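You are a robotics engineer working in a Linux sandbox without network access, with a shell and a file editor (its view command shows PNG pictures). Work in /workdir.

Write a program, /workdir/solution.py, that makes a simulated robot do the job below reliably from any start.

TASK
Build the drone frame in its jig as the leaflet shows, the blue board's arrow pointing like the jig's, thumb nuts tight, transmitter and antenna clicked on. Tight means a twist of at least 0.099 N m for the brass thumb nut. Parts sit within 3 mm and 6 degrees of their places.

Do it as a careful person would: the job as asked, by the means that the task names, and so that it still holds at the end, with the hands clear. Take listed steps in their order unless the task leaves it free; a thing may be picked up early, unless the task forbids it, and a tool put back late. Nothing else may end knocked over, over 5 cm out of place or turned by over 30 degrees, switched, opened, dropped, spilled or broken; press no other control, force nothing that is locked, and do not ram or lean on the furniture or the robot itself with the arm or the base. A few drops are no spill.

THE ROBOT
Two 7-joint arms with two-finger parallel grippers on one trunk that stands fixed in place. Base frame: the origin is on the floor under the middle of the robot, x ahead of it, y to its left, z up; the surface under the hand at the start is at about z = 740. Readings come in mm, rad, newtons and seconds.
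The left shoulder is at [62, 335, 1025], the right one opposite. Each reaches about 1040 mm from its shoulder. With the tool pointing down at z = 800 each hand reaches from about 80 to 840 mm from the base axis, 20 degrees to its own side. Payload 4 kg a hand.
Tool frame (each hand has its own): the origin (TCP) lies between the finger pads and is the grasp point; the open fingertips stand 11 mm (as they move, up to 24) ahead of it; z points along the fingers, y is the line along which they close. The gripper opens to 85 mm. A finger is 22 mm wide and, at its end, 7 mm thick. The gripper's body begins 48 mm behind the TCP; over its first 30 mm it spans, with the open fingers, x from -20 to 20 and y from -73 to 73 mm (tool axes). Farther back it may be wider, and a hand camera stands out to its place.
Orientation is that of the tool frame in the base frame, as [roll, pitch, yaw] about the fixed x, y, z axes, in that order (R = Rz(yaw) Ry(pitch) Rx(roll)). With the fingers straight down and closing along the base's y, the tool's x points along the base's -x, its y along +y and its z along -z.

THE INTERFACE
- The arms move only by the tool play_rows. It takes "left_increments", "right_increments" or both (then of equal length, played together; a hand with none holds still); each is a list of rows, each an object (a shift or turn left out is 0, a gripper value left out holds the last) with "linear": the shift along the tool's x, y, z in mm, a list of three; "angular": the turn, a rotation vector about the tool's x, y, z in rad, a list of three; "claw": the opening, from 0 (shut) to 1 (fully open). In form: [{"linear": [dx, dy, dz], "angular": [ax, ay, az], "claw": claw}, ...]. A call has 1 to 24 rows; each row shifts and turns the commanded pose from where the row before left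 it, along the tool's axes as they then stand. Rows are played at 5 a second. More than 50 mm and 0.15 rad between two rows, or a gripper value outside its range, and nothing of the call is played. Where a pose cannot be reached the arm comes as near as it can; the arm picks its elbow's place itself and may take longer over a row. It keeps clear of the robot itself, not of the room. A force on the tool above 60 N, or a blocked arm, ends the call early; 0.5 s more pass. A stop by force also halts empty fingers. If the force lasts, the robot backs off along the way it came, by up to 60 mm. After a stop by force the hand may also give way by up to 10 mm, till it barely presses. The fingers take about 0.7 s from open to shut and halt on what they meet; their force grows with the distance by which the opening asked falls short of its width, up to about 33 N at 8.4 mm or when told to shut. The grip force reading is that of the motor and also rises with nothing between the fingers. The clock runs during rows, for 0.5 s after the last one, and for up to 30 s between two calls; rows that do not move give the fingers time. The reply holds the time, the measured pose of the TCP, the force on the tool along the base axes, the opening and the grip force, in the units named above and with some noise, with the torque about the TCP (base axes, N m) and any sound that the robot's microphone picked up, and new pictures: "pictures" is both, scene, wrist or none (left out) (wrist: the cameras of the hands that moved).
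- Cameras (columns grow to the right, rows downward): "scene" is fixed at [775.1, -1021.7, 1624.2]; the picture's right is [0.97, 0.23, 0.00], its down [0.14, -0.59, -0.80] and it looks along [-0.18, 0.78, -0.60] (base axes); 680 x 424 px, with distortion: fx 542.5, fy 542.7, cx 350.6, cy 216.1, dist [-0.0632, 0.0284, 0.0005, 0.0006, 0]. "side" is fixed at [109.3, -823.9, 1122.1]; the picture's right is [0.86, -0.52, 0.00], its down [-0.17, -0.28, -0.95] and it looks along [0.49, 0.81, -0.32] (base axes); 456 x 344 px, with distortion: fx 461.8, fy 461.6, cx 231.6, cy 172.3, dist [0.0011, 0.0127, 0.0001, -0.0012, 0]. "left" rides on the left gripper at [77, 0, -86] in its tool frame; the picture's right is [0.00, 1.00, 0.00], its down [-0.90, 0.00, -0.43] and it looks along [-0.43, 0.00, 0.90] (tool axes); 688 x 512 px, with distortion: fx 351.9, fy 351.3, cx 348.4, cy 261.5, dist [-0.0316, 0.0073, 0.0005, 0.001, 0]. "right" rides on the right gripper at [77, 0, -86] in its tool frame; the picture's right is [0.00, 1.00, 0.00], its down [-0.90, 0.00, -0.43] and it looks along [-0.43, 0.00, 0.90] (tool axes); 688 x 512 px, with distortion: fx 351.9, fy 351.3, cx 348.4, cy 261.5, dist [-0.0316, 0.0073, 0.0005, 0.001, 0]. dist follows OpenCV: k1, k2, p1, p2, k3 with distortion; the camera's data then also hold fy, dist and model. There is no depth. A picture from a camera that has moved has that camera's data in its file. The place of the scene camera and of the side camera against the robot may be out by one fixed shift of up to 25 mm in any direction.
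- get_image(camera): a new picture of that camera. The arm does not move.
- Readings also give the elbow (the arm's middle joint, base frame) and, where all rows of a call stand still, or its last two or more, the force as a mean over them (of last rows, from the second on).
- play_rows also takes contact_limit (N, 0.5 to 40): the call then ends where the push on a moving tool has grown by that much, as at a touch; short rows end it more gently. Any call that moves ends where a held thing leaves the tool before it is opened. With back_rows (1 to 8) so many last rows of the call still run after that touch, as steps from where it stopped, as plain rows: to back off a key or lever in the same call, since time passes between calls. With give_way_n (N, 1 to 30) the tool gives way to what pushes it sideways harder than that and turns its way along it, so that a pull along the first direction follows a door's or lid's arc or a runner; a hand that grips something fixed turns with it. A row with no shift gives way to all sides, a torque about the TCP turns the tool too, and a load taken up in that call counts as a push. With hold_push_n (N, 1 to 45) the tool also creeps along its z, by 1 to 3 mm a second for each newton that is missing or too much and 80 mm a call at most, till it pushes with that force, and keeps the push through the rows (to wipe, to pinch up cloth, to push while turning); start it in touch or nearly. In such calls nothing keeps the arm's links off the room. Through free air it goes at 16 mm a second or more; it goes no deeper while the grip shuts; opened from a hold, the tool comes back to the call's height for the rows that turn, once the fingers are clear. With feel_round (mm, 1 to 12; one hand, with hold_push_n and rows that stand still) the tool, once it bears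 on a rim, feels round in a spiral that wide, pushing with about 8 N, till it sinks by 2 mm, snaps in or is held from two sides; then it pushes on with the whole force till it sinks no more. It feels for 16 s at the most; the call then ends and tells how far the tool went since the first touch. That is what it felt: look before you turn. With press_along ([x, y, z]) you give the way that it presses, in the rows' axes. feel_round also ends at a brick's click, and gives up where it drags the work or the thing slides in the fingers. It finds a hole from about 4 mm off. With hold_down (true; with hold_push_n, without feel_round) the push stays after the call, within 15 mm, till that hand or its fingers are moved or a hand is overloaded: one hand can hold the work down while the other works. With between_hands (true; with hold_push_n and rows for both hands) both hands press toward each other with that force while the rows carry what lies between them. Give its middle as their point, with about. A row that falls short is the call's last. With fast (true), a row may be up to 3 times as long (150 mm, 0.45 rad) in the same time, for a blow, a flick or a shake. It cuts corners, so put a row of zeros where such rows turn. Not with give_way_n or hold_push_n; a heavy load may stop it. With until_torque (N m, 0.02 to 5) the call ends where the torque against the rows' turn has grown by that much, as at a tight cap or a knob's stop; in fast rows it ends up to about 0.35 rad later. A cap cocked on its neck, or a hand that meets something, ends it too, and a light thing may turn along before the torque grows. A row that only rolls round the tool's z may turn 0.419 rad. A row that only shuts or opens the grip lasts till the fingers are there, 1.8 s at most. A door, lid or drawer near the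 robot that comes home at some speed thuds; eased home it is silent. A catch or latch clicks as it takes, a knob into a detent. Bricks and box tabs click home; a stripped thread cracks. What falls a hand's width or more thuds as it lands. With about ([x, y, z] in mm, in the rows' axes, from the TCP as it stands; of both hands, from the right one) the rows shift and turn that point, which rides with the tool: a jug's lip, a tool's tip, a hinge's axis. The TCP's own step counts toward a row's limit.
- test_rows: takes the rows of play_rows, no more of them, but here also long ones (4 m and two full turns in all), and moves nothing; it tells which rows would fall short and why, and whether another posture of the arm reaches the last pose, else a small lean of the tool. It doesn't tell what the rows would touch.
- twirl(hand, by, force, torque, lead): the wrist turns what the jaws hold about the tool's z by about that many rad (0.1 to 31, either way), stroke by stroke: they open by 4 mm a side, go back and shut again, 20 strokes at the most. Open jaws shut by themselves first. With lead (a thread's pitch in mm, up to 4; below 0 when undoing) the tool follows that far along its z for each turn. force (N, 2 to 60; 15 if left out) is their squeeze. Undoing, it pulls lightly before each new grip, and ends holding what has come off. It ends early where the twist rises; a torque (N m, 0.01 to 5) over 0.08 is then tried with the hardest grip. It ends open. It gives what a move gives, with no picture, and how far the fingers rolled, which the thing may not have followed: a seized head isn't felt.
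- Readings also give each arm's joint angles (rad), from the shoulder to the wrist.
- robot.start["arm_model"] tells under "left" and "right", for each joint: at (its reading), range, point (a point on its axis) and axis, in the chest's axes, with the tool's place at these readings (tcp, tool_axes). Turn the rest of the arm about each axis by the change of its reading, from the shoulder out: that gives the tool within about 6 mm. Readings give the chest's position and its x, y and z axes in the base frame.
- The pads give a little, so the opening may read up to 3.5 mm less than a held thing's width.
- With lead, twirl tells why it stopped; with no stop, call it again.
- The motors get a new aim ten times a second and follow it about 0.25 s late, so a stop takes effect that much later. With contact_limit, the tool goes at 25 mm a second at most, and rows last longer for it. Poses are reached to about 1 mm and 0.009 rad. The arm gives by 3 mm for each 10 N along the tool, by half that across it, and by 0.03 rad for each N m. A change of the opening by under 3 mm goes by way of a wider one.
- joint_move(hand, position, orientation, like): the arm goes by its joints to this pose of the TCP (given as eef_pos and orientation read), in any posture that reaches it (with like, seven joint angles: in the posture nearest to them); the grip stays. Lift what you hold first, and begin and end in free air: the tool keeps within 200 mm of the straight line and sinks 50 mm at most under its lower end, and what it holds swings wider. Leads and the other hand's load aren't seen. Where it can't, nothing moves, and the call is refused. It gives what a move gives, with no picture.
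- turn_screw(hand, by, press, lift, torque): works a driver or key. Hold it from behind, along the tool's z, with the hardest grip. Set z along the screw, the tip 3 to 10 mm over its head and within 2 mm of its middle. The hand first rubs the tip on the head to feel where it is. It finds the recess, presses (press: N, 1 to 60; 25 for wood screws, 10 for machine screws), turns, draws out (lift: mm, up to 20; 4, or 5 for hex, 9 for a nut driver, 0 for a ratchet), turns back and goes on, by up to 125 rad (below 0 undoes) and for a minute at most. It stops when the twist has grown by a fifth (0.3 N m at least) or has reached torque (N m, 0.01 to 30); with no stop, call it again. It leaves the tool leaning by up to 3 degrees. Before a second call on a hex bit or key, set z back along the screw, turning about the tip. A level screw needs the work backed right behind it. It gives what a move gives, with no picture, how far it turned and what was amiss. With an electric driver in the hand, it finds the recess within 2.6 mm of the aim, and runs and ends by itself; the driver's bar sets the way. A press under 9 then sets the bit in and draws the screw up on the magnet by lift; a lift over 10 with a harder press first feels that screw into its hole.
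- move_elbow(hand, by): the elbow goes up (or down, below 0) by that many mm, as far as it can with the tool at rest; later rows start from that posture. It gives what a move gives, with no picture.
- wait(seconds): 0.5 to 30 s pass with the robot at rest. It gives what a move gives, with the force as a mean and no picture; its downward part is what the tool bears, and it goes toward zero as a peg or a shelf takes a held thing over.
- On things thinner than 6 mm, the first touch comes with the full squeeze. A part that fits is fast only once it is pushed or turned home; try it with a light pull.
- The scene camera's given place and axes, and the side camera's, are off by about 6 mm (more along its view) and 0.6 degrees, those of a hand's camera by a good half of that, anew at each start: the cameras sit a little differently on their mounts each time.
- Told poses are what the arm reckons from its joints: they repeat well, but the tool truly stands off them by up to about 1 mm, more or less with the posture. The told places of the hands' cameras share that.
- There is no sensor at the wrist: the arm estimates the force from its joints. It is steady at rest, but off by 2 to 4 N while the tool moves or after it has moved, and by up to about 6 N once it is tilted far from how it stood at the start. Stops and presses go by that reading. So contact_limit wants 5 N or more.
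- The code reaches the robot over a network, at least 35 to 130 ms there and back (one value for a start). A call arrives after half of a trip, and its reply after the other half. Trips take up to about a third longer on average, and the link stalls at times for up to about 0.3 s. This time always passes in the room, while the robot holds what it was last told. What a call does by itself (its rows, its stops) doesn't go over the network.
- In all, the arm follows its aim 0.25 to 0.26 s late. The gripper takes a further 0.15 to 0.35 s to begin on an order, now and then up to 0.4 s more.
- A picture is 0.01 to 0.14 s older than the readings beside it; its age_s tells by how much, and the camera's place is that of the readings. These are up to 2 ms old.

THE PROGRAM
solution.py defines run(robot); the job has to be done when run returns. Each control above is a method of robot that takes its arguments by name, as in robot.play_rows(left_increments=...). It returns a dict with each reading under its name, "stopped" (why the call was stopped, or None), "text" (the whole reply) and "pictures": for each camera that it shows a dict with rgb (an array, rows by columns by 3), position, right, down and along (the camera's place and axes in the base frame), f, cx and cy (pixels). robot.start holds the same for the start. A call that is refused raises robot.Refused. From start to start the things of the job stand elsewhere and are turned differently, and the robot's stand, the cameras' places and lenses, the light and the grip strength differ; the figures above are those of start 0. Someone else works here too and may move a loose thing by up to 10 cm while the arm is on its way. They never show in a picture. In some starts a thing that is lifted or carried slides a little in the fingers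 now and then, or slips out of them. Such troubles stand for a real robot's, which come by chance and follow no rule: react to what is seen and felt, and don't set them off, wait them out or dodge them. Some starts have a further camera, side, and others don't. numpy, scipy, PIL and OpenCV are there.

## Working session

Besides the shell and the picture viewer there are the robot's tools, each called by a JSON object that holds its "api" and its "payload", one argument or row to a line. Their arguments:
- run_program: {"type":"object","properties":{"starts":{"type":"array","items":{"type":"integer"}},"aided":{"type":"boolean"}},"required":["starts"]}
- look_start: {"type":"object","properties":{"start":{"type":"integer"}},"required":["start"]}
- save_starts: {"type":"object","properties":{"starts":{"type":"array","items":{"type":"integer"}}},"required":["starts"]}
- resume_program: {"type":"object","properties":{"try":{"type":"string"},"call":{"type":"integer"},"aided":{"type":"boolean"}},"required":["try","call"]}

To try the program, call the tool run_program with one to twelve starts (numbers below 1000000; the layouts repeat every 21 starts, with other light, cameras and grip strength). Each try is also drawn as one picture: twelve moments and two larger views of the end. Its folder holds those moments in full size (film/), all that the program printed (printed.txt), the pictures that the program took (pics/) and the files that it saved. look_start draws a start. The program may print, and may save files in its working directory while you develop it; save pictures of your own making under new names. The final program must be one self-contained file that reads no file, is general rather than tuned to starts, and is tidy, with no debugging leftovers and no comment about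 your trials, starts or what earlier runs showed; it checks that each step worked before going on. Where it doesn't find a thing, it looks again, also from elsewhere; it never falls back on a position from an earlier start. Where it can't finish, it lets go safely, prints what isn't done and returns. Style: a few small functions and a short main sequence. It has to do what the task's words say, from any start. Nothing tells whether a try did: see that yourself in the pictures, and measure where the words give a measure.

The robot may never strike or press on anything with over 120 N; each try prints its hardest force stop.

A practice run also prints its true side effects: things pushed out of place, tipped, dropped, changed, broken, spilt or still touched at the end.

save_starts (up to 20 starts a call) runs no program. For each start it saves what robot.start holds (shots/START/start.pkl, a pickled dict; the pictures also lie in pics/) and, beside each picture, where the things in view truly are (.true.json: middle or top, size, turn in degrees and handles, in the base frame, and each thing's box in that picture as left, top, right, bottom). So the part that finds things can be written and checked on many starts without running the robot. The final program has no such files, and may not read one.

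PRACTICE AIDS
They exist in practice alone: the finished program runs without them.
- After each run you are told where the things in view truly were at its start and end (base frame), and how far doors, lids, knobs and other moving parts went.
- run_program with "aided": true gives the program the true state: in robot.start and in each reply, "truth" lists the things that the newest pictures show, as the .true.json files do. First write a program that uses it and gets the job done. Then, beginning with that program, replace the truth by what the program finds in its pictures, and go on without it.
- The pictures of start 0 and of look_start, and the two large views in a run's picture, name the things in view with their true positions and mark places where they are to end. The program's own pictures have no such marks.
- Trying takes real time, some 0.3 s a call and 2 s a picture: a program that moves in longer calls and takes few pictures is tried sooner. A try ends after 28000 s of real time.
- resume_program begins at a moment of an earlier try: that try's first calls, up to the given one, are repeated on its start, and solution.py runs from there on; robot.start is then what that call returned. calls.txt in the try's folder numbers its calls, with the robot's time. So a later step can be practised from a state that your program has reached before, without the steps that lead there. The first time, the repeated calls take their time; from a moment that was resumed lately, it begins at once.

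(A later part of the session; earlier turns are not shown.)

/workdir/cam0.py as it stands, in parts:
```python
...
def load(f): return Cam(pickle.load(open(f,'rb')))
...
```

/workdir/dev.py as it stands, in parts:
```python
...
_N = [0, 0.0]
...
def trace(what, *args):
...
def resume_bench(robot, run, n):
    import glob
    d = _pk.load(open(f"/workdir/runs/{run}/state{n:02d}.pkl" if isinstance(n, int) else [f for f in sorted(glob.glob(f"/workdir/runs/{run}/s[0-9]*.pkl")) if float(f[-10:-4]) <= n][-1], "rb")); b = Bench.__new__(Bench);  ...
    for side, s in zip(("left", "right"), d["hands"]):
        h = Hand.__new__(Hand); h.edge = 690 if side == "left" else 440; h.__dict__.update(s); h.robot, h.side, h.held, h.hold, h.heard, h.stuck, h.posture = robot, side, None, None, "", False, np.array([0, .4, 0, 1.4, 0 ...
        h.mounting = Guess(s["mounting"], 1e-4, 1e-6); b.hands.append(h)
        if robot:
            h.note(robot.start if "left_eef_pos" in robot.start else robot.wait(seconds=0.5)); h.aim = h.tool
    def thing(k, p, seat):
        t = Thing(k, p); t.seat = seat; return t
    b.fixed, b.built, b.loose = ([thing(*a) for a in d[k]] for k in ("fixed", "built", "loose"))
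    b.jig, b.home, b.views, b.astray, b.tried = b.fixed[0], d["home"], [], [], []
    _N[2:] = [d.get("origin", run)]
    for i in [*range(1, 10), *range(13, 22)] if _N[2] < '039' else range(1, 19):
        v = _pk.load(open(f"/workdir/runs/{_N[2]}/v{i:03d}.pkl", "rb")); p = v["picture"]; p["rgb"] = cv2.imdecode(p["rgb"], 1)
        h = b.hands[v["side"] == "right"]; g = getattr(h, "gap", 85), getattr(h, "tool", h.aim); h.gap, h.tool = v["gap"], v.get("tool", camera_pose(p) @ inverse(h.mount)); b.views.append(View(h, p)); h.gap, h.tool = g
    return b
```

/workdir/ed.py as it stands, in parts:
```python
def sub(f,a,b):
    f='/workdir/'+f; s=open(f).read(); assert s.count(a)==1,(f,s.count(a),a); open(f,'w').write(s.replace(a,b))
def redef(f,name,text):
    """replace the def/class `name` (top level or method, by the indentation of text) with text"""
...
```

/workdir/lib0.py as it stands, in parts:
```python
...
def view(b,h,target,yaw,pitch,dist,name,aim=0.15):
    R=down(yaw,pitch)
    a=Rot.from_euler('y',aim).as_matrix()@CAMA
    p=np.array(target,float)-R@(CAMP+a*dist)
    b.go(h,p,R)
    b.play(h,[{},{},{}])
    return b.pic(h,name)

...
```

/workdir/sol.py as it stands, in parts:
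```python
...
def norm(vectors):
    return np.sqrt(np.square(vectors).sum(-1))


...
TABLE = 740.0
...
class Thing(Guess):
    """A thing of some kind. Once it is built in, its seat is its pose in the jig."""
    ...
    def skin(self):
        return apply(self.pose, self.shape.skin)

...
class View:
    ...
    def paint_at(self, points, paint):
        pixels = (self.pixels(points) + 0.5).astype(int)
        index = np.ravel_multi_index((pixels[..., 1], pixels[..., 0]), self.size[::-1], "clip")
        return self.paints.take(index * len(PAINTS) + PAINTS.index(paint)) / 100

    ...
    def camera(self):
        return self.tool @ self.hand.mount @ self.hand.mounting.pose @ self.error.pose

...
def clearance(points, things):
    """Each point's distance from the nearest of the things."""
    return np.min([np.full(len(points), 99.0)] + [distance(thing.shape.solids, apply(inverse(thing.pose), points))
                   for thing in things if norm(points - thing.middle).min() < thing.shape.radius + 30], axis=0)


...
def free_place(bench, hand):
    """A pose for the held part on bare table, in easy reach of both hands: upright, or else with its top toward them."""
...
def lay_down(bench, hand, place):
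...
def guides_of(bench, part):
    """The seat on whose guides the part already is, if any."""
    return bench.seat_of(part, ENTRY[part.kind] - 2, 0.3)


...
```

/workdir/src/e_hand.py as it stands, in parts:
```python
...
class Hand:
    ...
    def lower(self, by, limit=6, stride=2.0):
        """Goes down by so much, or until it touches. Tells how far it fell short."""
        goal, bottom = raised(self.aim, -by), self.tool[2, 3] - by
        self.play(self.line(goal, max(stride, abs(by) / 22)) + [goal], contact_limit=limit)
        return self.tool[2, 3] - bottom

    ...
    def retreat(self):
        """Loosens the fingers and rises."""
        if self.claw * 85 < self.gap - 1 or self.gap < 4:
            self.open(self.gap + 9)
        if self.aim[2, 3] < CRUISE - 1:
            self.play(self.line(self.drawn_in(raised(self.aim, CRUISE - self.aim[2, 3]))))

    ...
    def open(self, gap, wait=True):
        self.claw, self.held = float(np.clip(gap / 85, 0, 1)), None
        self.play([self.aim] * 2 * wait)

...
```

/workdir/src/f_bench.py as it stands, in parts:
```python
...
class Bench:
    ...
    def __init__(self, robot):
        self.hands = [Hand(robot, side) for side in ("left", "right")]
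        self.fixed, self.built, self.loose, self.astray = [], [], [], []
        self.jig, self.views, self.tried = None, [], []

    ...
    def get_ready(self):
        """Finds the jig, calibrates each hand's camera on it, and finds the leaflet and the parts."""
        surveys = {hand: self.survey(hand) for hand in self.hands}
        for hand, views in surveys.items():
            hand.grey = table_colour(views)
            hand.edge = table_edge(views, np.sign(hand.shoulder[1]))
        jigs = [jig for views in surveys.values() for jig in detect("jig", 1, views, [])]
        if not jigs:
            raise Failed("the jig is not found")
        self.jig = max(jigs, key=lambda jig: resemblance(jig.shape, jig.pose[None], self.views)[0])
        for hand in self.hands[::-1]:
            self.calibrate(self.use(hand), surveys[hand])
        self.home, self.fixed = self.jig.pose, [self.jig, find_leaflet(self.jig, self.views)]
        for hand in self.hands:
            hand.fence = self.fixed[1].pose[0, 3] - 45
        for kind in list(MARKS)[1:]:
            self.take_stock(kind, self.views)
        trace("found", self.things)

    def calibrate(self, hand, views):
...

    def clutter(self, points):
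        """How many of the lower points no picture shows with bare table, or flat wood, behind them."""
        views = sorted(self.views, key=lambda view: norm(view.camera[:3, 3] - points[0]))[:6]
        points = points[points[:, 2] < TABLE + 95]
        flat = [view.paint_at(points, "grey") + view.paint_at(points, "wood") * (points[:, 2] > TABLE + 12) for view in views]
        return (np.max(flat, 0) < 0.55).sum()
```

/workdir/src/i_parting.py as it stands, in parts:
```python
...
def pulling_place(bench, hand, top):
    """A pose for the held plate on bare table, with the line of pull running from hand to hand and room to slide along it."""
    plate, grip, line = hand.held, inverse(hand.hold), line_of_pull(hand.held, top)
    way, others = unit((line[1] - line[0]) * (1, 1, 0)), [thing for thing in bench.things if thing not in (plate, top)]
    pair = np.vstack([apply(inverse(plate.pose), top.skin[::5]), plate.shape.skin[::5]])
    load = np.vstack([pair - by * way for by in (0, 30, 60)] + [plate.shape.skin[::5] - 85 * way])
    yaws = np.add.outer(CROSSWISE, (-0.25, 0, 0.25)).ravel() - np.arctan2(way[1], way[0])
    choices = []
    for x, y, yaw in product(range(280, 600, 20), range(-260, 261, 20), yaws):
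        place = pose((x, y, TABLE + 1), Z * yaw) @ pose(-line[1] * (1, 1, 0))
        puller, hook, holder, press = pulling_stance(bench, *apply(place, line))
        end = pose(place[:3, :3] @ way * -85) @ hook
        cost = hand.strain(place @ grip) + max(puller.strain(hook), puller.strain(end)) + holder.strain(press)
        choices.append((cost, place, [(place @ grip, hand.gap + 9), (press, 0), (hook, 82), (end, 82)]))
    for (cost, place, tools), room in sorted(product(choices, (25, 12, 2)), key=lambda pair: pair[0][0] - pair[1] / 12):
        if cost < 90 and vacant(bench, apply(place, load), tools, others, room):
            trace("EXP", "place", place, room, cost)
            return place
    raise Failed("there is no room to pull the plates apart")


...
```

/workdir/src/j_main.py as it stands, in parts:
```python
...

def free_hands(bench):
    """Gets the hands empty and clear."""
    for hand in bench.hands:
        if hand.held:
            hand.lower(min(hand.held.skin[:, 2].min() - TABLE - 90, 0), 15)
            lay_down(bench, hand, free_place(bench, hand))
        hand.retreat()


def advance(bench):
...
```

View /workdir/view/a.png

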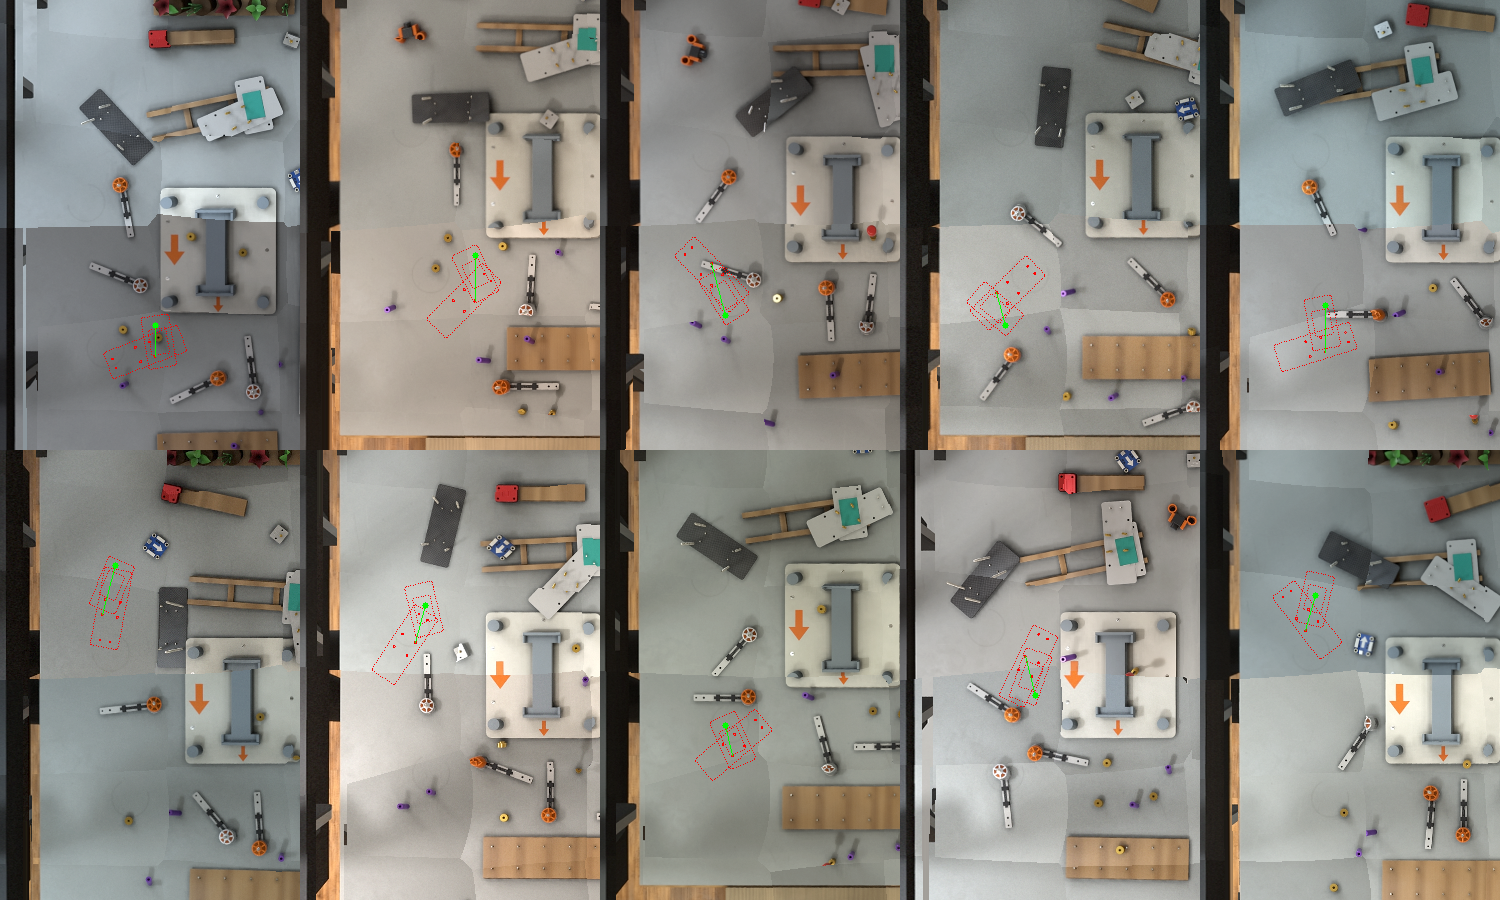

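```bash
cd /workdir && export OMP_NUM_THREADS=1 && python - <<'E'
from ed import *
sub('src/i_parting.py','''    load = np.vstack([pair - by * way for by in (0, 30, 60)] + [plate.shape.skin[::5] - 85 * way])
''','''    load = np.vstack([pair[k::7] - 12 * k * way for k in range(7)] + [pair[::2]])
''')
sub('src/i_parting.py','top.skin[::5]), plate.shape.skin[::5]])','top.skin), plate.shape.skin])')
sub('src/i_parting.py','(25, 12, 2)','(25, 14, 6)')
sub('src/f_bench.py','self.jig, self.views, self.tried = None, [], []','self.jig, self.views, self.surveyed, self.tried = None, [], [], []')
sub('src/f_bench.py','''        trace("found", self.things)
''','''        self.surveyed = [Thing(part.kind, part.pose) for part in self.loose]
        trace("found", self.things)
''')
redef('src/f_bench.py','clutter','''
    def clutter(self, points):
        """How many of the lower points no picture shows with bare table, flat wood or a known part behind them."""
        views = sorted(self.views, key=lambda view: norm(view.camera[:3, 3] - points[0]))[:6]
        points = points[points[:, 2] < TABLE + 95]
        flat = [view.paint_at(points, "grey") + view.paint_at(points, "wood") * (points[:, 2] > TABLE + 12) for view in views]
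        points = points[np.max(flat, 0) < 0.55]
        return (clearance(points, self.surveyed) > 8).sum() if len(points) else 0
''')
sub('dev.py','''    _N[2:] = [d.get("origin", run)]
''','''    _N[2:] = [d.get("origin", run)]
    b.surveyed = [thing(*a) for a in _pk.load(open(f"/workdir/runs/{_N[2]}/state00.pkl", "rb"))["loose"]]
''')
redef('src/j_main.py','free_hands','''
def free_hands(bench):
    """Gets the hands empty and clear. A part that is on its guides stays there."""
    for hand in bench.hands:
        if hand.held and guides_of(bench, hand.held) is None:
            hand.lower(min(hand.held.skin[:, 2].min() - TABLE - 90, 0), 15)
            lay_down(bench, hand, free_place(bench, hand))
        hand.retreat()
''')
E
python build.py; python t_v.py | grep -E "place|slow|room" | paste - - - | sed 's/, /,/g; s/\.0\b//g' | cut -c1-200
cp -r src src_039
```

```text
1713 lines
   place [367.64 172.82 741.00 y6.5 t0,0] 14 1.44	   slow 14.091487646102905	   place [476.53 -163.06 741.00 y-149.3 t0,0] 25 0.44
   place [424.29 176.21 741.00 y105.9 t0,0] 25 0.30	   place [344.76 86.17 741.00 y15.6 t0,0] 25 0.92	   slow 6.600860357284546
   place [420.74 123.37 741.00 y-177.1 t0,0] 25 0.30	   place [474.34 -106.17 741.00 y93.3 t0,0] 14 0.63	   slow 6.836805820465088
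   place [419.75 140.94 741.00 y-123.7 t0,0] 25 0.30	   place [442.54 -219.95 741.00 y40.4 t0,0] 25 0.33	   place [387.06 -202.53 741.00 y-116.2 t0,0] 25 0.42
   place [364.61 110.03 741.00 y-52.5 t0,0] 25 1.12		
```

{"api": "run_program", "payload": {
  "starts": [169,170,173,175,178,180,184,185,186,188]
}}

```text
start 169: the program ran to its end; ended at 5045 s after 2785 calls; force stops 0; side effects: none; picture: runs/039_start169/film.png
truly, at the start (base frame, mm): bottom plate middle [382.0, 197.0, 765.0], turned -47.0 degrees; middle plate middle [633.0, 220.0, 765.0], turned 23.0 degrees; top plate middle [659.0, 242.0, 754.0], turned -78.0 degrees; orange motor arm middle [401.0, 36.0, 757.0], turned 100.0 degrees; orange motor arm middle [548.0, -324.0, 757.0], turned 26.0 degrees; silver motor arm middle [388.0, -102.0, 757.0], turned -22.0 degrees; silver motor arm middle [652.0, -283.0, 757.0], turned -83.0 degrees; purple spacer middle [402.0, -316.0, 755.0], turned -159.0 degrees; purple spacer middle [710.0, -278.0, 755.0], turned -41.0 degrees; purple spacer middle [671.0, -373.0, 755.0], turned -116.0 degrees; purple spacer middle [625.0, -444.0, 763.0], turned 15.0 degrees; red speed controller middle [469.0, 373.0, 754.0], turned -88.0 degrees; blue flight controller middle [749.0, 94.0, 744.0], turned -64.0 degrees; orange camera middle [793.0, 185.0, 750.0], turned 8.0 degrees; brass thumb nut middle [638.0, -56.0, 754.0], turned -69.0 degrees; brass thumb nut middle [397.0, -210.0, 745.0], turned -46.0 degrees
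truly, at the end (base frame, mm): bottom plate middle [588.0, -50.0, 789.0], turned -90.0 degrees; middle plate middle [339.0, -151.0, 753.0], turned 41.0 degrees; top plate middle [394.0, -75.0, 745.0], turned -113.0 degrees; orange motor arm middle [642.0, -117.0, 784.0], turned -38.0 degrees; orange motor arm middle [535.0, -118.0, 784.0], turned -140.0 degrees; silver motor arm middle [639.0, 21.0, 784.0], turned 43.0 degrees; silver motor arm middle [534.0, 17.0, 784.0], turned 142.0 degrees; purple spacer middle [269.0, -152.0, 745.0], turned 134.0 degrees; purple spacer middle [669.0, -208.0, 756.0], turned -6.0 degrees; purple spacer middle [320.0, -217.0, 745.0], turned -34.0 degrees; purple spacer middle [567.0, -8.0, 787.0], turned -153.0 degrees; red speed controller middle [339.0, -152.0, 747.0], turned -49.0 degrees; blue flight controller middle [339.0, -152.0, 754.0], turned 41.0 degrees; orange camera middle [648.0, -195.0, 753.0], turned 88.0 degrees; brass thumb nut middle [345.0, 49.0, 745.0], turned -14.0 degrees; brass thumb nut middle [397.0, -212.0, 745.0], turned -49.0 degrees
Not finished: a spacer has left its seat. Still to fit: spacer, top plate, nut, nut, nut, nut, antenna

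start 170: the program ran to its end; ended at 2997 s after 1395 calls; force stops 0; side effects: none; picture: runs/039_start170/film.png
truly, at the start (base frame, mm): bottom plate middle [452.0, 237.0, 770.0], turned 2.0 degrees; middle plate middle [677.0, 336.0, 764.0], turned -163.0 degrees; top plate middle [722.0, 372.0, 754.0], turned -91.0 degrees; orange motor arm middle [606.0, -320.0, 757.0], turned -180.0 degrees; orange motor arm middle [463.0, 103.0, 757.0], turned 91.0 degrees; silver motor arm middle [611.0, -119.0, 757.0], turned -94.0 degrees; silver motor arm middle [788.0, -167.0, 757.0], turned -6.0 degrees; purple spacer middle [526.0, -270.0, 755.0], turned 9.0 degrees; purple spacer middle [616.0, -232.0, 763.0], turned -147.0 degrees; purple spacer middle [336.0, -163.0, 755.0], turned 170.0 degrees; purple spacer middle [669.0, -55.0, 755.0], turned 61.0 degrees; red speed controller middle [460.0, 493.0, 754.0], turned -89.0 degrees; blue flight controller middle [722.0, 474.0, 744.0], turned -157.0 degrees; orange camera middle [371.0, 389.0, 750.0], turned 101.0 degrees; brass thumb nut middle [445.0, -26.0, 745.0], turned -102.0 degrees; brass thumb nut middle [421.0, -86.0, 745.0], turned 153.0 degrees
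truly, at the end (base frame, mm): bottom plate middle [638.0, 101.0, 789.0], turned 90.0 degrees; middle plate middle [638.0, 101.0, 783.0], turned -89.0 degrees; top plate middle [639.0, 101.0, 805.0], turned -90.0 degrees; orange motor arm middle [586.0, 32.0, 784.0], turned -140.0 degrees; orange motor arm middle [692.0, 32.0, 784.0], turned -39.0 degrees; silver motor arm middle [691.0, 169.0, 784.0], turned 40.0 degrees; silver motor arm middle [585.0, 169.0, 784.0], turned 140.0 degrees; purple spacer middle [617.0, 142.0, 789.0], turned 102.0 degrees; purple spacer middle [659.0, 143.0, 789.0], turned -115.0 degrees; purple spacer middle [616.0, 41.0, 789.0], turned -110.0 degrees; purple spacer middle [660.0, 59.0, 789.0], turned 91.0 degrees; red speed controller middle [639.0, 101.0, 777.0], turned -89.0 degrees; blue flight controller middle [638.0, 101.0, 785.0], turned -89.0 degrees; orange camera middle [639.0, 46.0, 784.0], turned -89.0 degrees; brass thumb nut middle [659.0, 143.0, 811.0], turned -107.0 degrees; brass thumb nut middle [617.0, 143.0, 811.0], turned 143.0 degrees
The frame is built.

start 173: the program ran to its end; ended at 2892 s after 1396 calls; force stops 0; side effects: none; picture: runs/039_start173/film.png
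truly, at the start (base frame, mm): bottom plate middle [499.0, 244.0, 772.0], turned 38.0 degrees; middle plate middle [716.0, 281.0, 765.0], turned 104.0 degrees; top plate middle [716.0, 330.0, 754.0], turned -89.0 degrees; orange motor arm middle [611.0, -172.0, 757.0], turned 93.0 degrees; orange motor arm middle [381.0, 59.0, 757.0], turned 54.0 degrees; silver motor arm middle [414.0, -95.0, 757.0], turned -17.0 degrees; silver motor arm middle [690.0, -160.0, 757.0], turned -97.0 degrees; purple spacer middle [407.0, -232.0, 755.0], turned 18.0 degrees; purple spacer middle [496.0, -399.0, 755.0], turned -95.0 degrees; purple spacer middle [350.0, -202.0, 755.0], turned -137.0 degrees; purple spacer middle [627.0, -298.0, 763.0], turned 112.0 degrees; red speed controller middle [574.0, 460.0, 754.0], turned -99.0 degrees; blue flight controller middle [833.0, 414.0, 744.0], turned -115.0 degrees; orange camera middle [345.0, 344.0, 750.0], turned -16.0 degrees; brass thumb nut middle [765.0, -377.0, 745.0], turned -13.0 degrees; brass thumb nut middle [785.0, -182.0, 745.0], turned 91.0 degrees
truly, at the end (base frame, mm): bottom plate middle [638.0, 50.0, 789.0], turned -90.0 degrees; middle plate middle [638.0, 50.0, 783.0], turned -89.0 degrees; top plate middle [639.0, 50.0, 805.0], turned 90.0 degrees; orange motor arm middle [691.0, -18.0, 784.0], turned -40.0 degrees; orange motor arm middle [587.0, -19.0, 784.0], turned -139.0 degrees; silver motor arm middle [585.0, 119.0, 784.0], turned 141.0 degrees; silver motor arm middle [690.0, 120.0, 784.0], turned 41.0 degrees; purple spacer middle [659.0, 92.0, 789.0], turned 46.0 degrees; purple spacer middle [618.0, 8.0, 789.0], turned -45.0 degrees; purple spacer middle [617.0, 92.0, 789.0], turned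 -90.0 degrees; purple spacer middle [660.0, 8.0, 789.0], turned 136.0 degrees; red speed controller middle [638.0, 50.0, 777.0], turned -89.0 degrees; blue flight controller middle [638.0, 50.0, 785.0], turned -89.0 degrees; orange camera middle [639.0, -5.0, 784.0], turned -89.0 degrees; brass thumb nut middle [617.0, 8.0, 811.0], turned -50.0 degrees; brass thumb nut middle [617.0, 92.0, 811.0], turned 65.0 degrees
The frame is built.

start 175: the program ran to its end; ended at 3571 s after 1862 calls; force stops 0; side effects: none; picture: runs/039_start175/film.png
truly, at the start (base frame, mm): bottom plate middle [455.0, 236.0, 765.0], turned 84.0 degrees; middle plate middle [724.0, 338.0, 764.0], turned -18.0 degrees; top plate middle [764.0, 331.0, 754.0], turned -103.0 degrees; orange motor arm middle [352.0, -297.0, 757.0], turned 54.0 degrees; orange motor arm middle [653.0, -112.0, 757.0], turned -45.0 degrees; silver motor arm middle [694.0, -377.0, 757.0], turned 20.0 degrees; silver motor arm middle [426.0, -1.0, 757.0], turned 141.0 degrees; purple spacer middle [720.0, -304.0, 763.0], turned 3.0 degrees; purple spacer middle [582.0, -340.0, 755.0], turned -134.0 degrees; purple spacer middle [496.0, -132.0, 755.0], turned 89.0 degrees; purple spacer middle [447.0, -213.0, 755.0], turned 162.0 degrees; red speed controller middle [524.0, 498.0, 754.0], turned -113.0 degrees; blue flight controller middle [722.0, 233.0, 749.0], turned -165.0 degrees; orange camera middle [838.0, 484.0, 750.0], turned -7.0 degrees; brass thumb nut middle [487.0, -341.0, 745.0], turned 120.0 degrees; brass thumb nut middle [733.0, -215.0, 747.0], turned 42.0 degrees
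truly, at the end (base frame, mm): bottom plate middle [638.0, 100.0, 789.0], turned -90.0 degrees; middle plate middle [638.0, 100.0, 783.0], turned -90.0 degrees; top plate middle [638.0, 101.0, 805.0], turned -90.0 degrees; orange motor arm middle [586.0, 32.0, 784.0], turned -140.0 degrees; orange motor arm middle [691.0, 32.0, 784.0], turned -39.0 degrees; silver motor arm middle [586.0, 170.0, 784.0], turned 139.0 degrees; silver motor arm middle [690.0, 170.0, 784.0], turned 41.0 degrees; purple spacer middle [617.0, 143.0, 789.0], turned 23.0 degrees; purple spacer middle [617.0, 59.0, 789.0], turned -92.0 degrees; purple spacer middle [659.0, 58.0, 789.0], turned 88.0 degrees; purple spacer middle [659.0, 142.0, 789.0], turned -162.0 degrees; red speed controller middle [638.0, 101.0, 777.0], turned -90.0 degrees; blue flight controller middle [638.0, 101.0, 785.0], turned -90.0 degrees; orange camera middle [638.0, 46.0, 784.0], turned -90.0 degrees; brass thumb nut middle [617.0, 58.0, 811.0], turned 38.0 degrees; brass thumb nut middle [617.0, 142.0, 811.0], turned 164.0 degrees
The frame is built.

start 178: the program ran to its end; ended at 2273 s after 1035 calls; force stops 0; side effects: none; picture: runs/039_start178/film.png
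truly, at the start (base frame, mm): bottom plate middle [389.0, 275.0, 777.0], turned -158.0 degrees; middle plate middle [585.0, 260.0, 765.0], turned -164.0 degrees; top plate middle [599.0, 308.0, 754.0], turned -81.0 degrees; orange motor arm middle [392.0, 35.0, 757.0], turned 114.0 degrees; orange motor arm middle [464.0, -179.0, 757.0], turned 0.0 degrees; silver motor arm middle [692.0, -157.0, 757.0], turned -52.0 degrees; silver motor arm middle [865.0, -249.0, 757.0], turned -153.0 degrees; purple spacer middle [635.0, -292.0, 763.0], turned -154.0 degrees; purple spacer middle [556.0, -174.0, 755.0], turned 149.0 degrees; purple spacer middle [479.0, -9.0, 755.0], turned 59.0 degrees; purple spacer middle [731.0, -416.0, 755.0], turned 135.0 degrees; red speed controller middle [589.0, 423.0, 754.0], turned -98.0 degrees; blue flight controller middle [983.0, 415.0, 744.0], turned 124.0 degrees; orange camera middle [812.0, 335.0, 750.0], turned -102.0 degrees; brass thumb nut middle [618.0, -125.0, 745.0], turned 90.0 degrees; brass thumb nut middle [771.0, -308.0, 745.0], turned 44.0 degrees
truly, at the end (base frame, mm): bottom plate middle [638.0, 51.0, 789.0], turned -90.0 degrees; middle plate middle [638.0, 51.0, 783.0], turned -90.0 degrees; top plate middle [638.0, 51.0, 805.0], turned -90.0 degrees; orange motor arm middle [692.0, -17.0, 784.0], turned -39.0 degrees; orange motor arm middle [586.0, -18.0, 784.0], turned -140.0 degrees; silver motor arm middle [690.0, 120.0, 784.0], turned 41.0 degrees; silver motor arm middle [586.0, 119.0, 784.0], turned 139.0 degrees; purple spacer middle [618.0, 93.0, 789.0], turned -116.0 degrees; purple spacer middle [660.0, 93.0, 789.0], turned -106.0 degrees; purple spacer middle [659.0, 9.0, 789.0], turned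 44.0 degrees; purple spacer middle [617.0, 9.0, 789.0], turned 179.0 degrees; red speed controller middle [638.0, 51.0, 777.0], turned -90.0 degrees; blue flight controller middle [638.0, 51.0, 785.0], turned -90.0 degrees; orange camera middle [638.0, -3.0, 784.0], turned -90.0 degrees; brass thumb nut middle [659.0, 9.0, 811.0], turned 58.0 degrees; brass thumb nut middle [617.0, 93.0, 811.0], turned 61.0 degrees
The frame is built.

start 180: the program ran to its end; ended at 1757 s after 769 calls; force stops 0; side effects: none; picture: runs/039_start180/film.png
truly, at the start (base frame, mm): bottom plate middle [517.0, 19.0, 773.0], turned 133.0 degrees; middle plate middle [719.0, 130.0, 764.0], turned 132.0 degrees; top plate middle [752.0, 189.0, 754.0], turned -86.0 degrees; orange motor arm middle [785.0, -272.0, 757.0], turned 95.0 degrees; orange motor arm middle [416.0, -404.0, 757.0], turned -126.0 degrees; silver motor arm middle [630.0, -289.0, 757.0], turned 81.0 degrees; silver motor arm middle [701.0, -262.0, 757.0], turned 95.0 degrees; purple spacer middle [426.0, -295.0, 755.0], turned -74.0 degrees; purple spacer middle [617.0, -148.0, 764.0], turned 9.0 degrees; purple spacer middle [740.0, -541.0, 755.0], turned -17.0 degrees; purple spacer middle [589.0, -405.0, 763.0], turned -50.0 degrees; red speed controller middle [546.0, 345.0, 754.0], turned -104.0 degrees; blue flight controller middle [380.0, 111.0, 744.0], turned 80.0 degrees; orange camera middle [879.0, 244.0, 750.0], turned -48.0 degrees; brass thumb nut middle [396.0, -119.0, 745.0], turned 98.0 degrees; brass thumb nut middle [332.0, -185.0, 745.0], turned 78.0 degrees
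truly, at the end (base frame, mm): bottom plate middle [638.0, -50.0, 789.0], turned 90.0 degrees; middle plate middle [638.0, -50.0, 783.0], turned -89.0 degrees; top plate middle [638.0, -49.0, 805.0], turned -90.0 degrees; orange motor arm middle [691.0, -118.0, 784.0], turned -39.0 degrees; orange motor arm middle [587.0, -120.0, 784.0], turned -137.0 degrees; silver motor arm middle [584.0, 17.0, 784.0], turned 142.0 degrees; silver motor arm middle [691.0, 19.0, 784.0], turned 40.0 degrees; purple spacer middle [659.0, -8.0, 789.0], turned -62.0 degrees; purple spacer middle [660.0, -92.0, 789.0], turned 89.0 degrees; purple spacer middle [617.0, -92.0, 789.0], turned -43.0 degrees; purple spacer middle [617.0, -8.0, 789.0], turned -42.0 degrees; red speed controller middle [638.0, -49.0, 777.0], turned -89.0 degrees; blue flight controller middle [638.0, -49.0, 785.0], turned -89.0 degrees; orange camera middle [638.0, -104.0, 784.0], turned -90.0 degrees; brass thumb nut middle [659.0, -92.0, 811.0], turned 64.0 degrees; brass thumb nut middle [617.0, -8.0, 811.0], turned 57.0 degrees
The frame is built.

start 184: the program ran to its end; ended at 2694 s after 1272 calls; force stops 1, the hardest at 60 N; side effects: none; picture: runs/039_start184/film.png
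truly, at the start (base frame, mm): bottom plate middle [320.0, 191.0, 771.0], turned 50.0 degrees; middle plate middle [593.0, 265.0, 765.0], turned -86.0 degrees; top plate middle [607.0, 249.0, 754.0], turned -79.0 degrees; orange motor arm middle [340.0, -54.0, 757.0], turned -33.0 degrees; orange motor arm middle [468.0, -162.0, 757.0], turned 168.0 degrees; silver motor arm middle [363.0, -244.0, 757.0], turned 96.0 degrees; silver motor arm middle [824.0, -258.0, 757.0], turned -134.0 degrees; purple spacer middle [502.0, 39.0, 764.0], turned -53.0 degrees; purple spacer middle [688.0, -194.0, 755.0], turned 11.0 degrees; purple spacer middle [764.0, -423.0, 755.0], turned -98.0 degrees; purple spacer middle [623.0, -262.0, 755.0], turned 7.0 degrees; red speed controller middle [488.0, 385.0, 754.0], turned -90.0 degrees; blue flight controller middle [606.0, 432.0, 744.0], turned -53.0 degrees; orange camera middle [706.0, 309.0, 750.0], turned -121.0 degrees; brass thumb nut middle [567.0, -174.0, 745.0], turned -70.0 degrees; brass thumb nut middle [596.0, -347.0, 753.0], turned -1.0 degrees
truly, at the end (base frame, mm): bottom plate middle [588.0, 0.0, 789.0], turned 90.0 degrees; middle plate middle [588.0, 1.0, 783.0], turned -89.0 degrees; top plate middle [588.0, 1.0, 805.0], turned -89.0 degrees; orange motor arm middle [536.0, -68.0, 784.0], turned -140.0 degrees; orange motor arm middle [641.0, -67.0, 784.0], turned -39.0 degrees; silver motor arm middle [640.0, 70.0, 784.0], turned 41.0 degrees; silver motor arm middle [535.0, 69.0, 784.0], turned 140.0 degrees; purple spacer middle [609.0, -41.0, 789.0], turned -93.0 degrees; purple spacer middle [609.0, 43.0, 789.0], turned 26.0 degrees; purple spacer middle [567.0, -42.0, 789.0], turned -74.0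 degrees; purple spacer middle [567.0, 42.0, 789.0], turned 56.0 degrees; red speed controller middle [588.0, 1.0, 777.0], turned -89.0 degrees; blue flight controller middle [588.0, 1.0, 785.0], turned -89.0 degrees; orange camera middle [588.0, -54.0, 784.0], turned -89.0 degrees; brass thumb nut middle [609.0, -42.0, 811.0], turned 39.0 degrees; brass thumb nut middle [567.0, -42.0, 811.0], turned 12.0 degrees
The frame is built.

start 185: the program ran to its end; ended at 2135 s after 953 calls; force stops 0; side effects: none; picture: runs/039_start185/film.png
truly, at the start (base frame, mm): bottom plate middle [473.0, 228.0, 777.0], turned 154.0 degrees; middle plate middle [676.0, 174.0, 765.0], turned -34.0 degrees; top plate middle [677.0, 218.0, 754.0], turned -85.0 degrees; orange motor arm middle [612.0, -285.0, 757.0], turned 85.0 degrees; orange motor arm middle [677.0, -271.0, 757.0], turned -90.0 degrees; silver motor arm middle [466.0, -135.0, 757.0], turned 56.0 degrees; silver motor arm middle [780.0, -195.0, 757.0], turned -103.0 degrees; purple spacer middle [647.0, -511.0, 755.0], turned -29.0 degrees; purple spacer middle [892.0, -340.0, 755.0], turned -44.0 degrees; purple spacer middle [499.0, -314.0, 755.0], turned 76.0 degrees; purple spacer middle [468.0, -351.0, 755.0], turned 155.0 degrees; red speed controller middle [628.0, 328.0, 754.0], turned -72.0 degrees; blue flight controller middle [479.0, 61.0, 744.0], turned 77.0 degrees; orange camera middle [831.0, 277.0, 750.0], turned 94.0 degrees; brass thumb nut middle [685.0, -174.0, 754.0], turned 26.0 degrees; brass thumb nut middle [419.0, -426.0, 745.0], turned -149.0 degrees
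truly, at the end (base frame, mm): bottom plate middle [638.0, -50.0, 789.0], turned 90.0 degrees; middle plate middle [638.0, -50.0, 783.0], turned -90.0 degrees; top plate middle [638.0, -50.0, 805.0], turned 90.0 degrees; orange motor arm middle [586.0, -119.0, 784.0], turned -140.0 degrees; orange motor arm middle [690.0, -119.0, 784.0], turned -42.0 degrees; silver motor arm middle [691.0, 19.0, 784.0], turned 40.0 degrees; silver motor arm middle [585.0, 19.0, 784.0], turned 140.0 degrees; purple spacer middle [617.0, -91.0, 789.0], turned 91.0 degrees; purple spacer middle [617.0, -8.0, 789.0], turned -25.0 degrees; purple spacer middle [659.0, -92.0, 789.0], turned 88.0 degrees; purple spacer middle [659.0, -8.0, 789.0], turned -176.0 degrees; red speed controller middle [638.0, -49.0, 777.0], turned -90.0 degrees; blue flight controller middle [638.0, -49.0, 785.0], turned -90.0 degrees; orange camera middle [638.0, -103.0, 784.0], turned -90.0 degrees; brass thumb nut middle [659.0, -92.0, 811.0], turned -1.0 degrees; brass thumb nut middle [617.0, -8.0, 811.0], turned -142.0 degrees
The frame is built.

start 186: the program ran to its end; ended at 884 s after 583 calls; force stops 0; side effects: none; picture: runs/039_start186/film.png
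truly, at the start (base frame, mm): bottom plate middle [495.0, 96.0, 765.0], turned -91.0 degrees; middle plate middle [761.0, 112.0, 765.0], turned 98.0 degrees; top plate middle [747.0, 156.0, 754.0], turned -94.0 degrees; orange motor arm middle [412.0, -66.0, 757.0], turned 6.0 degrees; orange motor arm middle [668.0, -297.0, 757.0], turned -86.0 degrees; silver motor arm middle [580.0, -286.0, 757.0], turned -51.0 degrees; silver motor arm middle [772.0, -297.0, 757.0], turned -78.0 degrees; purple spacer middle [448.0, -416.0, 755.0], turned -151.0 degrees; purple spacer middle [769.0, -475.0, 763.0], turned 117.0 degrees; purple spacer middle [712.0, -360.0, 755.0], turned -108.0 degrees; purple spacer middle [508.0, -276.0, 755.0], turned -84.0 degrees; red speed controller middle [496.0, 365.0, 754.0], turned -102.0 degrees; blue flight controller middle [461.0, 259.0, 744.0], turned -36.0 degrees; orange camera middle [833.0, 299.0, 750.0], turned 106.0 degrees; brass thumb nut middle [582.0, -520.0, 745.0], turned 162.0 degrees; brass thumb nut middle [742.0, -168.0, 754.0], turned -154.0 degrees
truly, at the end (base frame, mm): bottom plate middle [638.0, -50.0, 789.0], turned -90.0 degrees; middle plate middle [488.0, -181.0, 757.0], turned 78.0 degrees; top plate middle [494.0, -125.0, 748.0], turned -115.0 degrees; orange motor arm middle [690.0, -119.0, 784.0], turned -40.0 degrees; orange motor arm middle [585.0, -119.0, 784.0], turned -140.0 degrees; silver motor arm middle [691.0, 18.0, 784.0], turned 40.0 degrees; silver motor arm middle [585.0, 19.0, 784.0], turned 140.0 degrees; purple spacer middle [448.0, -416.0, 755.0], turned -151.0 degrees; purple spacer middle [769.0, -475.0, 763.0], turned 117.0 degrees; purple spacer middle [712.0, -360.0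, 755.0], turned -108.0 degrees; purple spacer middle [508.0, -276.0, 755.0], turned -84.0 degrees; red speed controller middle [496.0, 365.0, 754.0], turned -102.0 degrees; blue flight controller middle [461.0, 259.0, 744.0], turned -36.0 degrees; orange camera middle [833.0, 299.0, 750.0], turned 106.0 degrees; brass thumb nut middle [582.0, -520.0, 745.0], turned 162.0 degrees; brass thumb nut middle [419.0, 50.0, 745.0], turned -69.0 degrees
Not finished: a top plate is not to be found. Still to fit: middle plate, transmitter, red board, blue board, spacer, spacer, spacer, spacer, camera, top plate, nut, nut, nut, nut, antenna

start 188: the program ran to its end; ended at 2473 s after 1199 calls; force stops 0; side effects: none; picture: runs/039_start188/film.png
truly, at the start (base frame, mm): bottom plate middle [386.0, 259.0, 765.0], turned -34.0 degrees; middle plate middle [652.0, 315.0, 765.0], turned -155.0 degrees; top plate middle [653.0, 325.0, 754.0], turned -82.0 degrees; orange motor arm middle [399.0, -46.0, 757.0], turned 0.0 degrees; orange motor arm middle [719.0, -142.0, 757.0], turned 0.0 degrees; silver motor arm middle [600.0, -141.0, 757.0], turned -75.0 degrees; silver motor arm middle [420.0, 47.0, 757.0], turned 49.0 degrees; purple spacer middle [654.0, -356.0, 755.0], turned 130.0 degrees; purple spacer middle [820.0, -160.0, 755.0], turned -105.0 degrees; purple spacer middle [745.0, -340.0, 755.0], turned 120.0 degrees; purple spacer middle [573.0, -45.0, 755.0], turned 137.0 degrees; red speed controller middle [449.0, 507.0, 754.0], turned -86.0 degrees; blue flight controller middle [675.0, 466.0, 744.0], turned 94.0 degrees; orange camera middle [794.0, 369.0, 750.0], turned 168.0 degrees; brass thumb nut middle [807.0, -327.0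, 745.0], turned 88.0 degrees; brass thumb nut middle [752.0, -80.0, 745.0], turned -101.0 degrees
truly, at the end (base frame, mm): bottom plate middle [638.0, 100.0, 789.0], turned -90.0 degrees; middle plate middle [638.0, 100.0, 783.0], turned -90.0 degrees; top plate middle [638.0, 101.0, 805.0], turned -90.0 degrees; orange motor arm middle [586.0, 32.0, 784.0], turned -140.0 degrees; orange motor arm middle [691.0, 31.0, 784.0], turned -40.0 degrees; silver motor arm middle [585.0, 168.0, 784.0], turned 141.0 degrees; silver motor arm middle [691.0, 169.0, 784.0], turned 40.0 degrees; purple spacer middle [617.0, 58.0, 789.0], turned -179.0 degrees; purple spacer middle [659.0, 142.0, 789.0], turned -75.0 degrees; purple spacer middle [617.0, 142.0, 789.0], turned 178.0 degrees; purple spacer middle [659.0, 58.0, 789.0], turned 92.0 degrees; red speed controller middle [639.0, 101.0, 777.0], turned -90.0 degrees; blue flight controller middle [639.0, 101.0, 785.0], turned -90.0 degrees; orange camera middle [639.0, 46.0, 784.0], turned -90.0 degrees; brass thumb nut middle [617.0, 58.0, 811.0], turned 52.0 degrees; brass thumb nut middle [659.0, 142.0, 811.0], turned -122.0 degrees
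The frame is built.
```

```bash
cd /workdir; cat > tr <<'E'
#!/bin/bash
# tr NNN: troubles per try, with step
for d in runs/$1_start*; do echo -n "== ${d#*start}: "; awk '$2=="STEP"{s=$3} $2=="TROUBLE"{t=$1; $1="";$2=""; m=$0; sub(/^ +(the |a )?/,"",m); sub(/ out of the fingers/,"",m); m=substr(m,1,48); if(m==p) printf ",%d",t; else printf "; s%s %s @%d",s,m,t; p=m} END{print " | end " $1 " s" s}' $d/log.txt; done
E
chmod +x tr; ./tr 039
```

```text
== 169: ; s5 orange arm has left its seat @2818; s5 middle plate does not go on @2993; s7 red board does not go on @3212; s14 top plate is not where it was @3554,3616; s14 spacer has left its seat @3665; s13 spacer is not where it was @3708; s13 fingers do not get round the spacer @3740,3771; s13 fingers missed the spacer @3803; s13 fingers do not get round the spacer @3839,3869,3900; s13 fingers missed the spacer @3933; s13 fingers do not get round the spacer @3967,3999,4030,4061,4093,4122,4158; s14 top plate does not go on @4362; s14 top plate is not where it was @4446; s14 top plate does not sit right @4509,4578,4641; s14 top plate is not where it was @4713; s14 top plate does not go on @4897; s14 top plate is not where it was @4965; s14 spacer has left its seat @5002 | end 5044.5 s14
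== 170: ; s0 fingers do not get round the transmitter @160; s4 silver arm is not where it was @359; s13 camera does not go on @1777,1955 | end 2997.3 s19
== 173: ; s5 top plate is not where it was @1310; s8 blue board is not where it was @1563 | end 2891.9 s19
== 175: ; s2 orange arm is not where it was @243; s2 orange arm slipped @282; s4 silver arm does not sit right @444; s5 middle plate slipped @1824,1999; s8 blue board slipped @2132; s17 fingers do not get round the nut @2931,2958,2983; s17 nut slipped @3012 | end 3570.5 s19
== 178: ; s1 orange arm slipped @186; s4 silver arm does not sit right @366; s13 fingers missed the camera @1074; s15 fingers do not get round the nut @1197 | end 2272.8 s19
== 180: ; s1 orange arm is not where it was @203 | end 1757.2 s19
== 184: ; s2 orange arm is not where it was @241 | end 2693.5 s19
== 185: ; s4 silver arm is not where it was @280 | end 2134.6 s19
== 186: ; s5 middle plate slipped @741 | end 883.7 s5
== 188: ; s0 nut is not where it was @154; s5 middle plate slipped @424 | end 2472.7 s19
```

```bash
cd /workdir
ls runs/039_start170 | grep -v "pkl"; W=170 ./lg 039_start170 1590 1790 | sed -E 's/ g[0-9.]+ F/ F/' | cut -c1-175 | head -64
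```

```text
calls.txt
film
film.png
log.txt
pics
printed.txt
solution.py
1593.4 # picture 144
1593.4 held (-2.33 -0.01 2.88 -0.18 1.19 0.01) [0.45, 0.46]
1593.4 off (3.15 -0.57 -5.36 0.67 1.25 0.03)
1595.6 # picture 145
1595.6 held (-0.09 0.02 0.09 -0.13 0.02 0.01) [0.50, 0.47]
1595.6 off (0.47 -0.68 0.53 0.06 0.03 -0.01)
1604.3 . l 24 {cl: 8} [621.40 56.10 851.80 y-22.2 l0.7,1.1] F[-3.0, 0.6, 0.3] TOUCH8"}
1604.3 short spacer 36.67 (-0.37 0.75 -36.67 -0.04 -0.05 -0.04)
1612.5 . l 2 {hp: 9, fr: 3} [626.10 57.20 811.20 y-22.2 l0.2,0.2] F[-2.5, -0.1, 1.1] stopped in row 2 (left hand): it sank and bears again, or is held from two side
1614.3 . l 3 {cl: 8} [623.90 57.10 811.30 y-22.0 l0.4,0.5] F[0.8, -1.3, 0.4]
1614.3 short spacer -3.87 (-3.37 -0.03 3.87 0.24 0.64 -0.21)
1617.8 # picture 146
1617.8 seated spacer (1.78 1.02 -1.49 -0.00 1.03 -0.00) 0.37
1617.8 fastened False
1617.8 STEP 13 camera cpu 129
1623.2 # picture 147
1623.2 located <camera [373.18 376.93 739.44 y101.0 t-0.0,-0.0]> 0.68 [0.67, 0.70]
1625.9 # picture 148
1625.9 located <camera [373.40 376.97 739.08 y101.0 t-0.0,-0.0]> 0.69 [0.70, 0.73]
1630.5 . l 5 {cl: 6} [373.70 376.40 763.40 y100.9 l0.1,0.0] F[-2.8, -0.1, 1.3]
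1632.3 grasped [-0.61, 0.0, -0.03]
1640.0 # picture 149
1640.0 held (0.09 -0.01 0.15 0.27 -0.02 0.17) [0.63, 0.59]
1640.0 off (-0.35 0.19 -8.87 0.36 0.24 -0.01)
1642.1 # picture 150
1642.1 held (0.04 -0.03 -0.03 0.07 0.01 0.07) [0.65, 0.61]
1642.1 off (0.54 0.13 -0.60 0.37 0.30 0.05)
1649.3 . l 19 {cl: 8} [638.60 58.70 827.00 y-89.5 l0.1,0.4] F[-1.9, 0.1, 1.4] TOUCH6"}
1649.3 short camera 29.40 (-0.56 0.42 -29.40 -0.13 0.07 -0.01)
1666.4 . l 2 {hp: 9, fr: 3} [639.00 60.50 826.70 y-90.6 l-0.4,0.4] F[-4.6, -1.6, 10.9] {'the left went': [0.1, 1.7, -0.1]}
1668.7 . l 17 {cl: 8} [639.30 61.30 827.10 y-88.6 l-0.2,0.3] F[-2.0, -0.8, 0.9] TOUCH5"}
1668.7 short camera 29.50 (-1.30 -2.04 -29.50 0.21 0.14 -0.87)
1685.8 . l 2 {hp: 14, fr: 3} [638.00 62.90 826.70 y-87.9 l-0.2,0.3] F[-3.0, -1.5, 7.6] {'the left went': [-1.7, 2.1, 0.0]}
1688.1 . l 17 {cl: 8} [638.10 61.20 826.70 y-90.0 l0.2,0.3] F[-3.3, 0.7, 1.2] TOUCH5"}
1688.1 short camera 29.10 (-0.08 -2.13 -29.10 -0.25 0.13 0.45)
1705.3 . l 2 {hp: 20, fr: 3} [641.70 61.30 827.10 y-91.6 l0.2,0.8] F[-4.6, -0.1, 9.1] {'the left went': [3.3, 0.1, 0.2]}
1707.4 . l 17 {cl: 8} [638.30 60.30 826.80 y-88.1 l-0.0,0.2] F[-2.2, 0.4, 2.6] TOUCH4"}
1707.4 short camera 29.20 (-0.35 -1.14 -29.20 -0.02 0.25 -1.39)
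1709.1 # picture 151
1709.1 held (-0.05 0.01 -0.12 -0.01 0.12 0.02) [0.63, 0.59]
1709.1 off (2.03 0.40 -7.09 -0.11 -0.28 0.14)
1711.0 # picture 152
1711.0 held (0.00 0.00 0.01 -0.04 0.10 -0.01) [0.65, 0.61]
1711.0 off (0.12 -0.47 0.27 0.00 -0.30 0.17)
1719.5 . l 19 {cl: 8} [639.40 59.30 826.60 y-89.1 l-0.0,0.5] F[-2.6, -0.8, 0.3] TOUCH6"}
1719.5 short camera 28.83 (-0.29 0.02 -28.83 0.20 -0.07 -0.19)
1736.6 . l 2 {hp: 9, fr: 3} [640.80 61.50 826.90 y-90.1 l0.0,0.5] F[-4.3, -0.2, 10.1] {'the left went': [1.0, 2.1, 0.2]}
1738.8 . l 17 {cl: 8} [640.00 60.80 826.70 y-87.9 l0.4,0.2] F[-3.3, -0.5, 2.6] TOUCH5"}
1738.8 short camera 28.93 (-1.02 -1.66 -28.93 -0.21 0.21 -1.39)
1756.0 . l 2 {hp: 14, fr: 3} [641.10 60.50 826.70 y-89.0 l0.2,0.3] F[-3.7, 1.7, 8.9] {'the left went': [1.5, -0.2, 0.1]}
1758.3 . l 17 {cl: 8} [639.90 59.40 826.70 y-88.5 l0.2,0.3] F[-3.0, 0.2, 1.4] TOUCH5"}
1758.3 short camera 28.93 (-0.87 -0.16 -28.93 0.02 0.10 -0.76)
1775.5 . l 2 {hp: 20, fr: 3} [641.30 62.60 826.60 y-89.3 l-0.2,0.2] F[-4.7, -1.7, 8.6] {'the left went': [1.6, 3.3, 0.0]}
1777.7 . l 17 {cl: 8} [640.20 61.60 826.70 y-88.2 l0.4,0.2] F[-1.5, 0.6, 1.0] TOUCH4"}
1777.7 short camera 28.93 (-1.22 -2.46 -28.93 -0.21 0.21 -1.10)
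1777.7 TROUBLE the camera does not go on
1781.2 . l 15 {cl: 15} [639.40 60.80 853.90 y-88.2 l0.8,0.5] F[-2.9, -0.2, -0.2]
1785.1 # picture 153
1785.1 held (-0.13 -0.01 -0.16 -0.24 0.16 0.17) [0.63, 0.60]
1788.4 . l 8 {cl: 6} [465.10 36.60 763.20 y-66.9 l0.7,0.2] F[-2.8, 0.5, 3.7]
```

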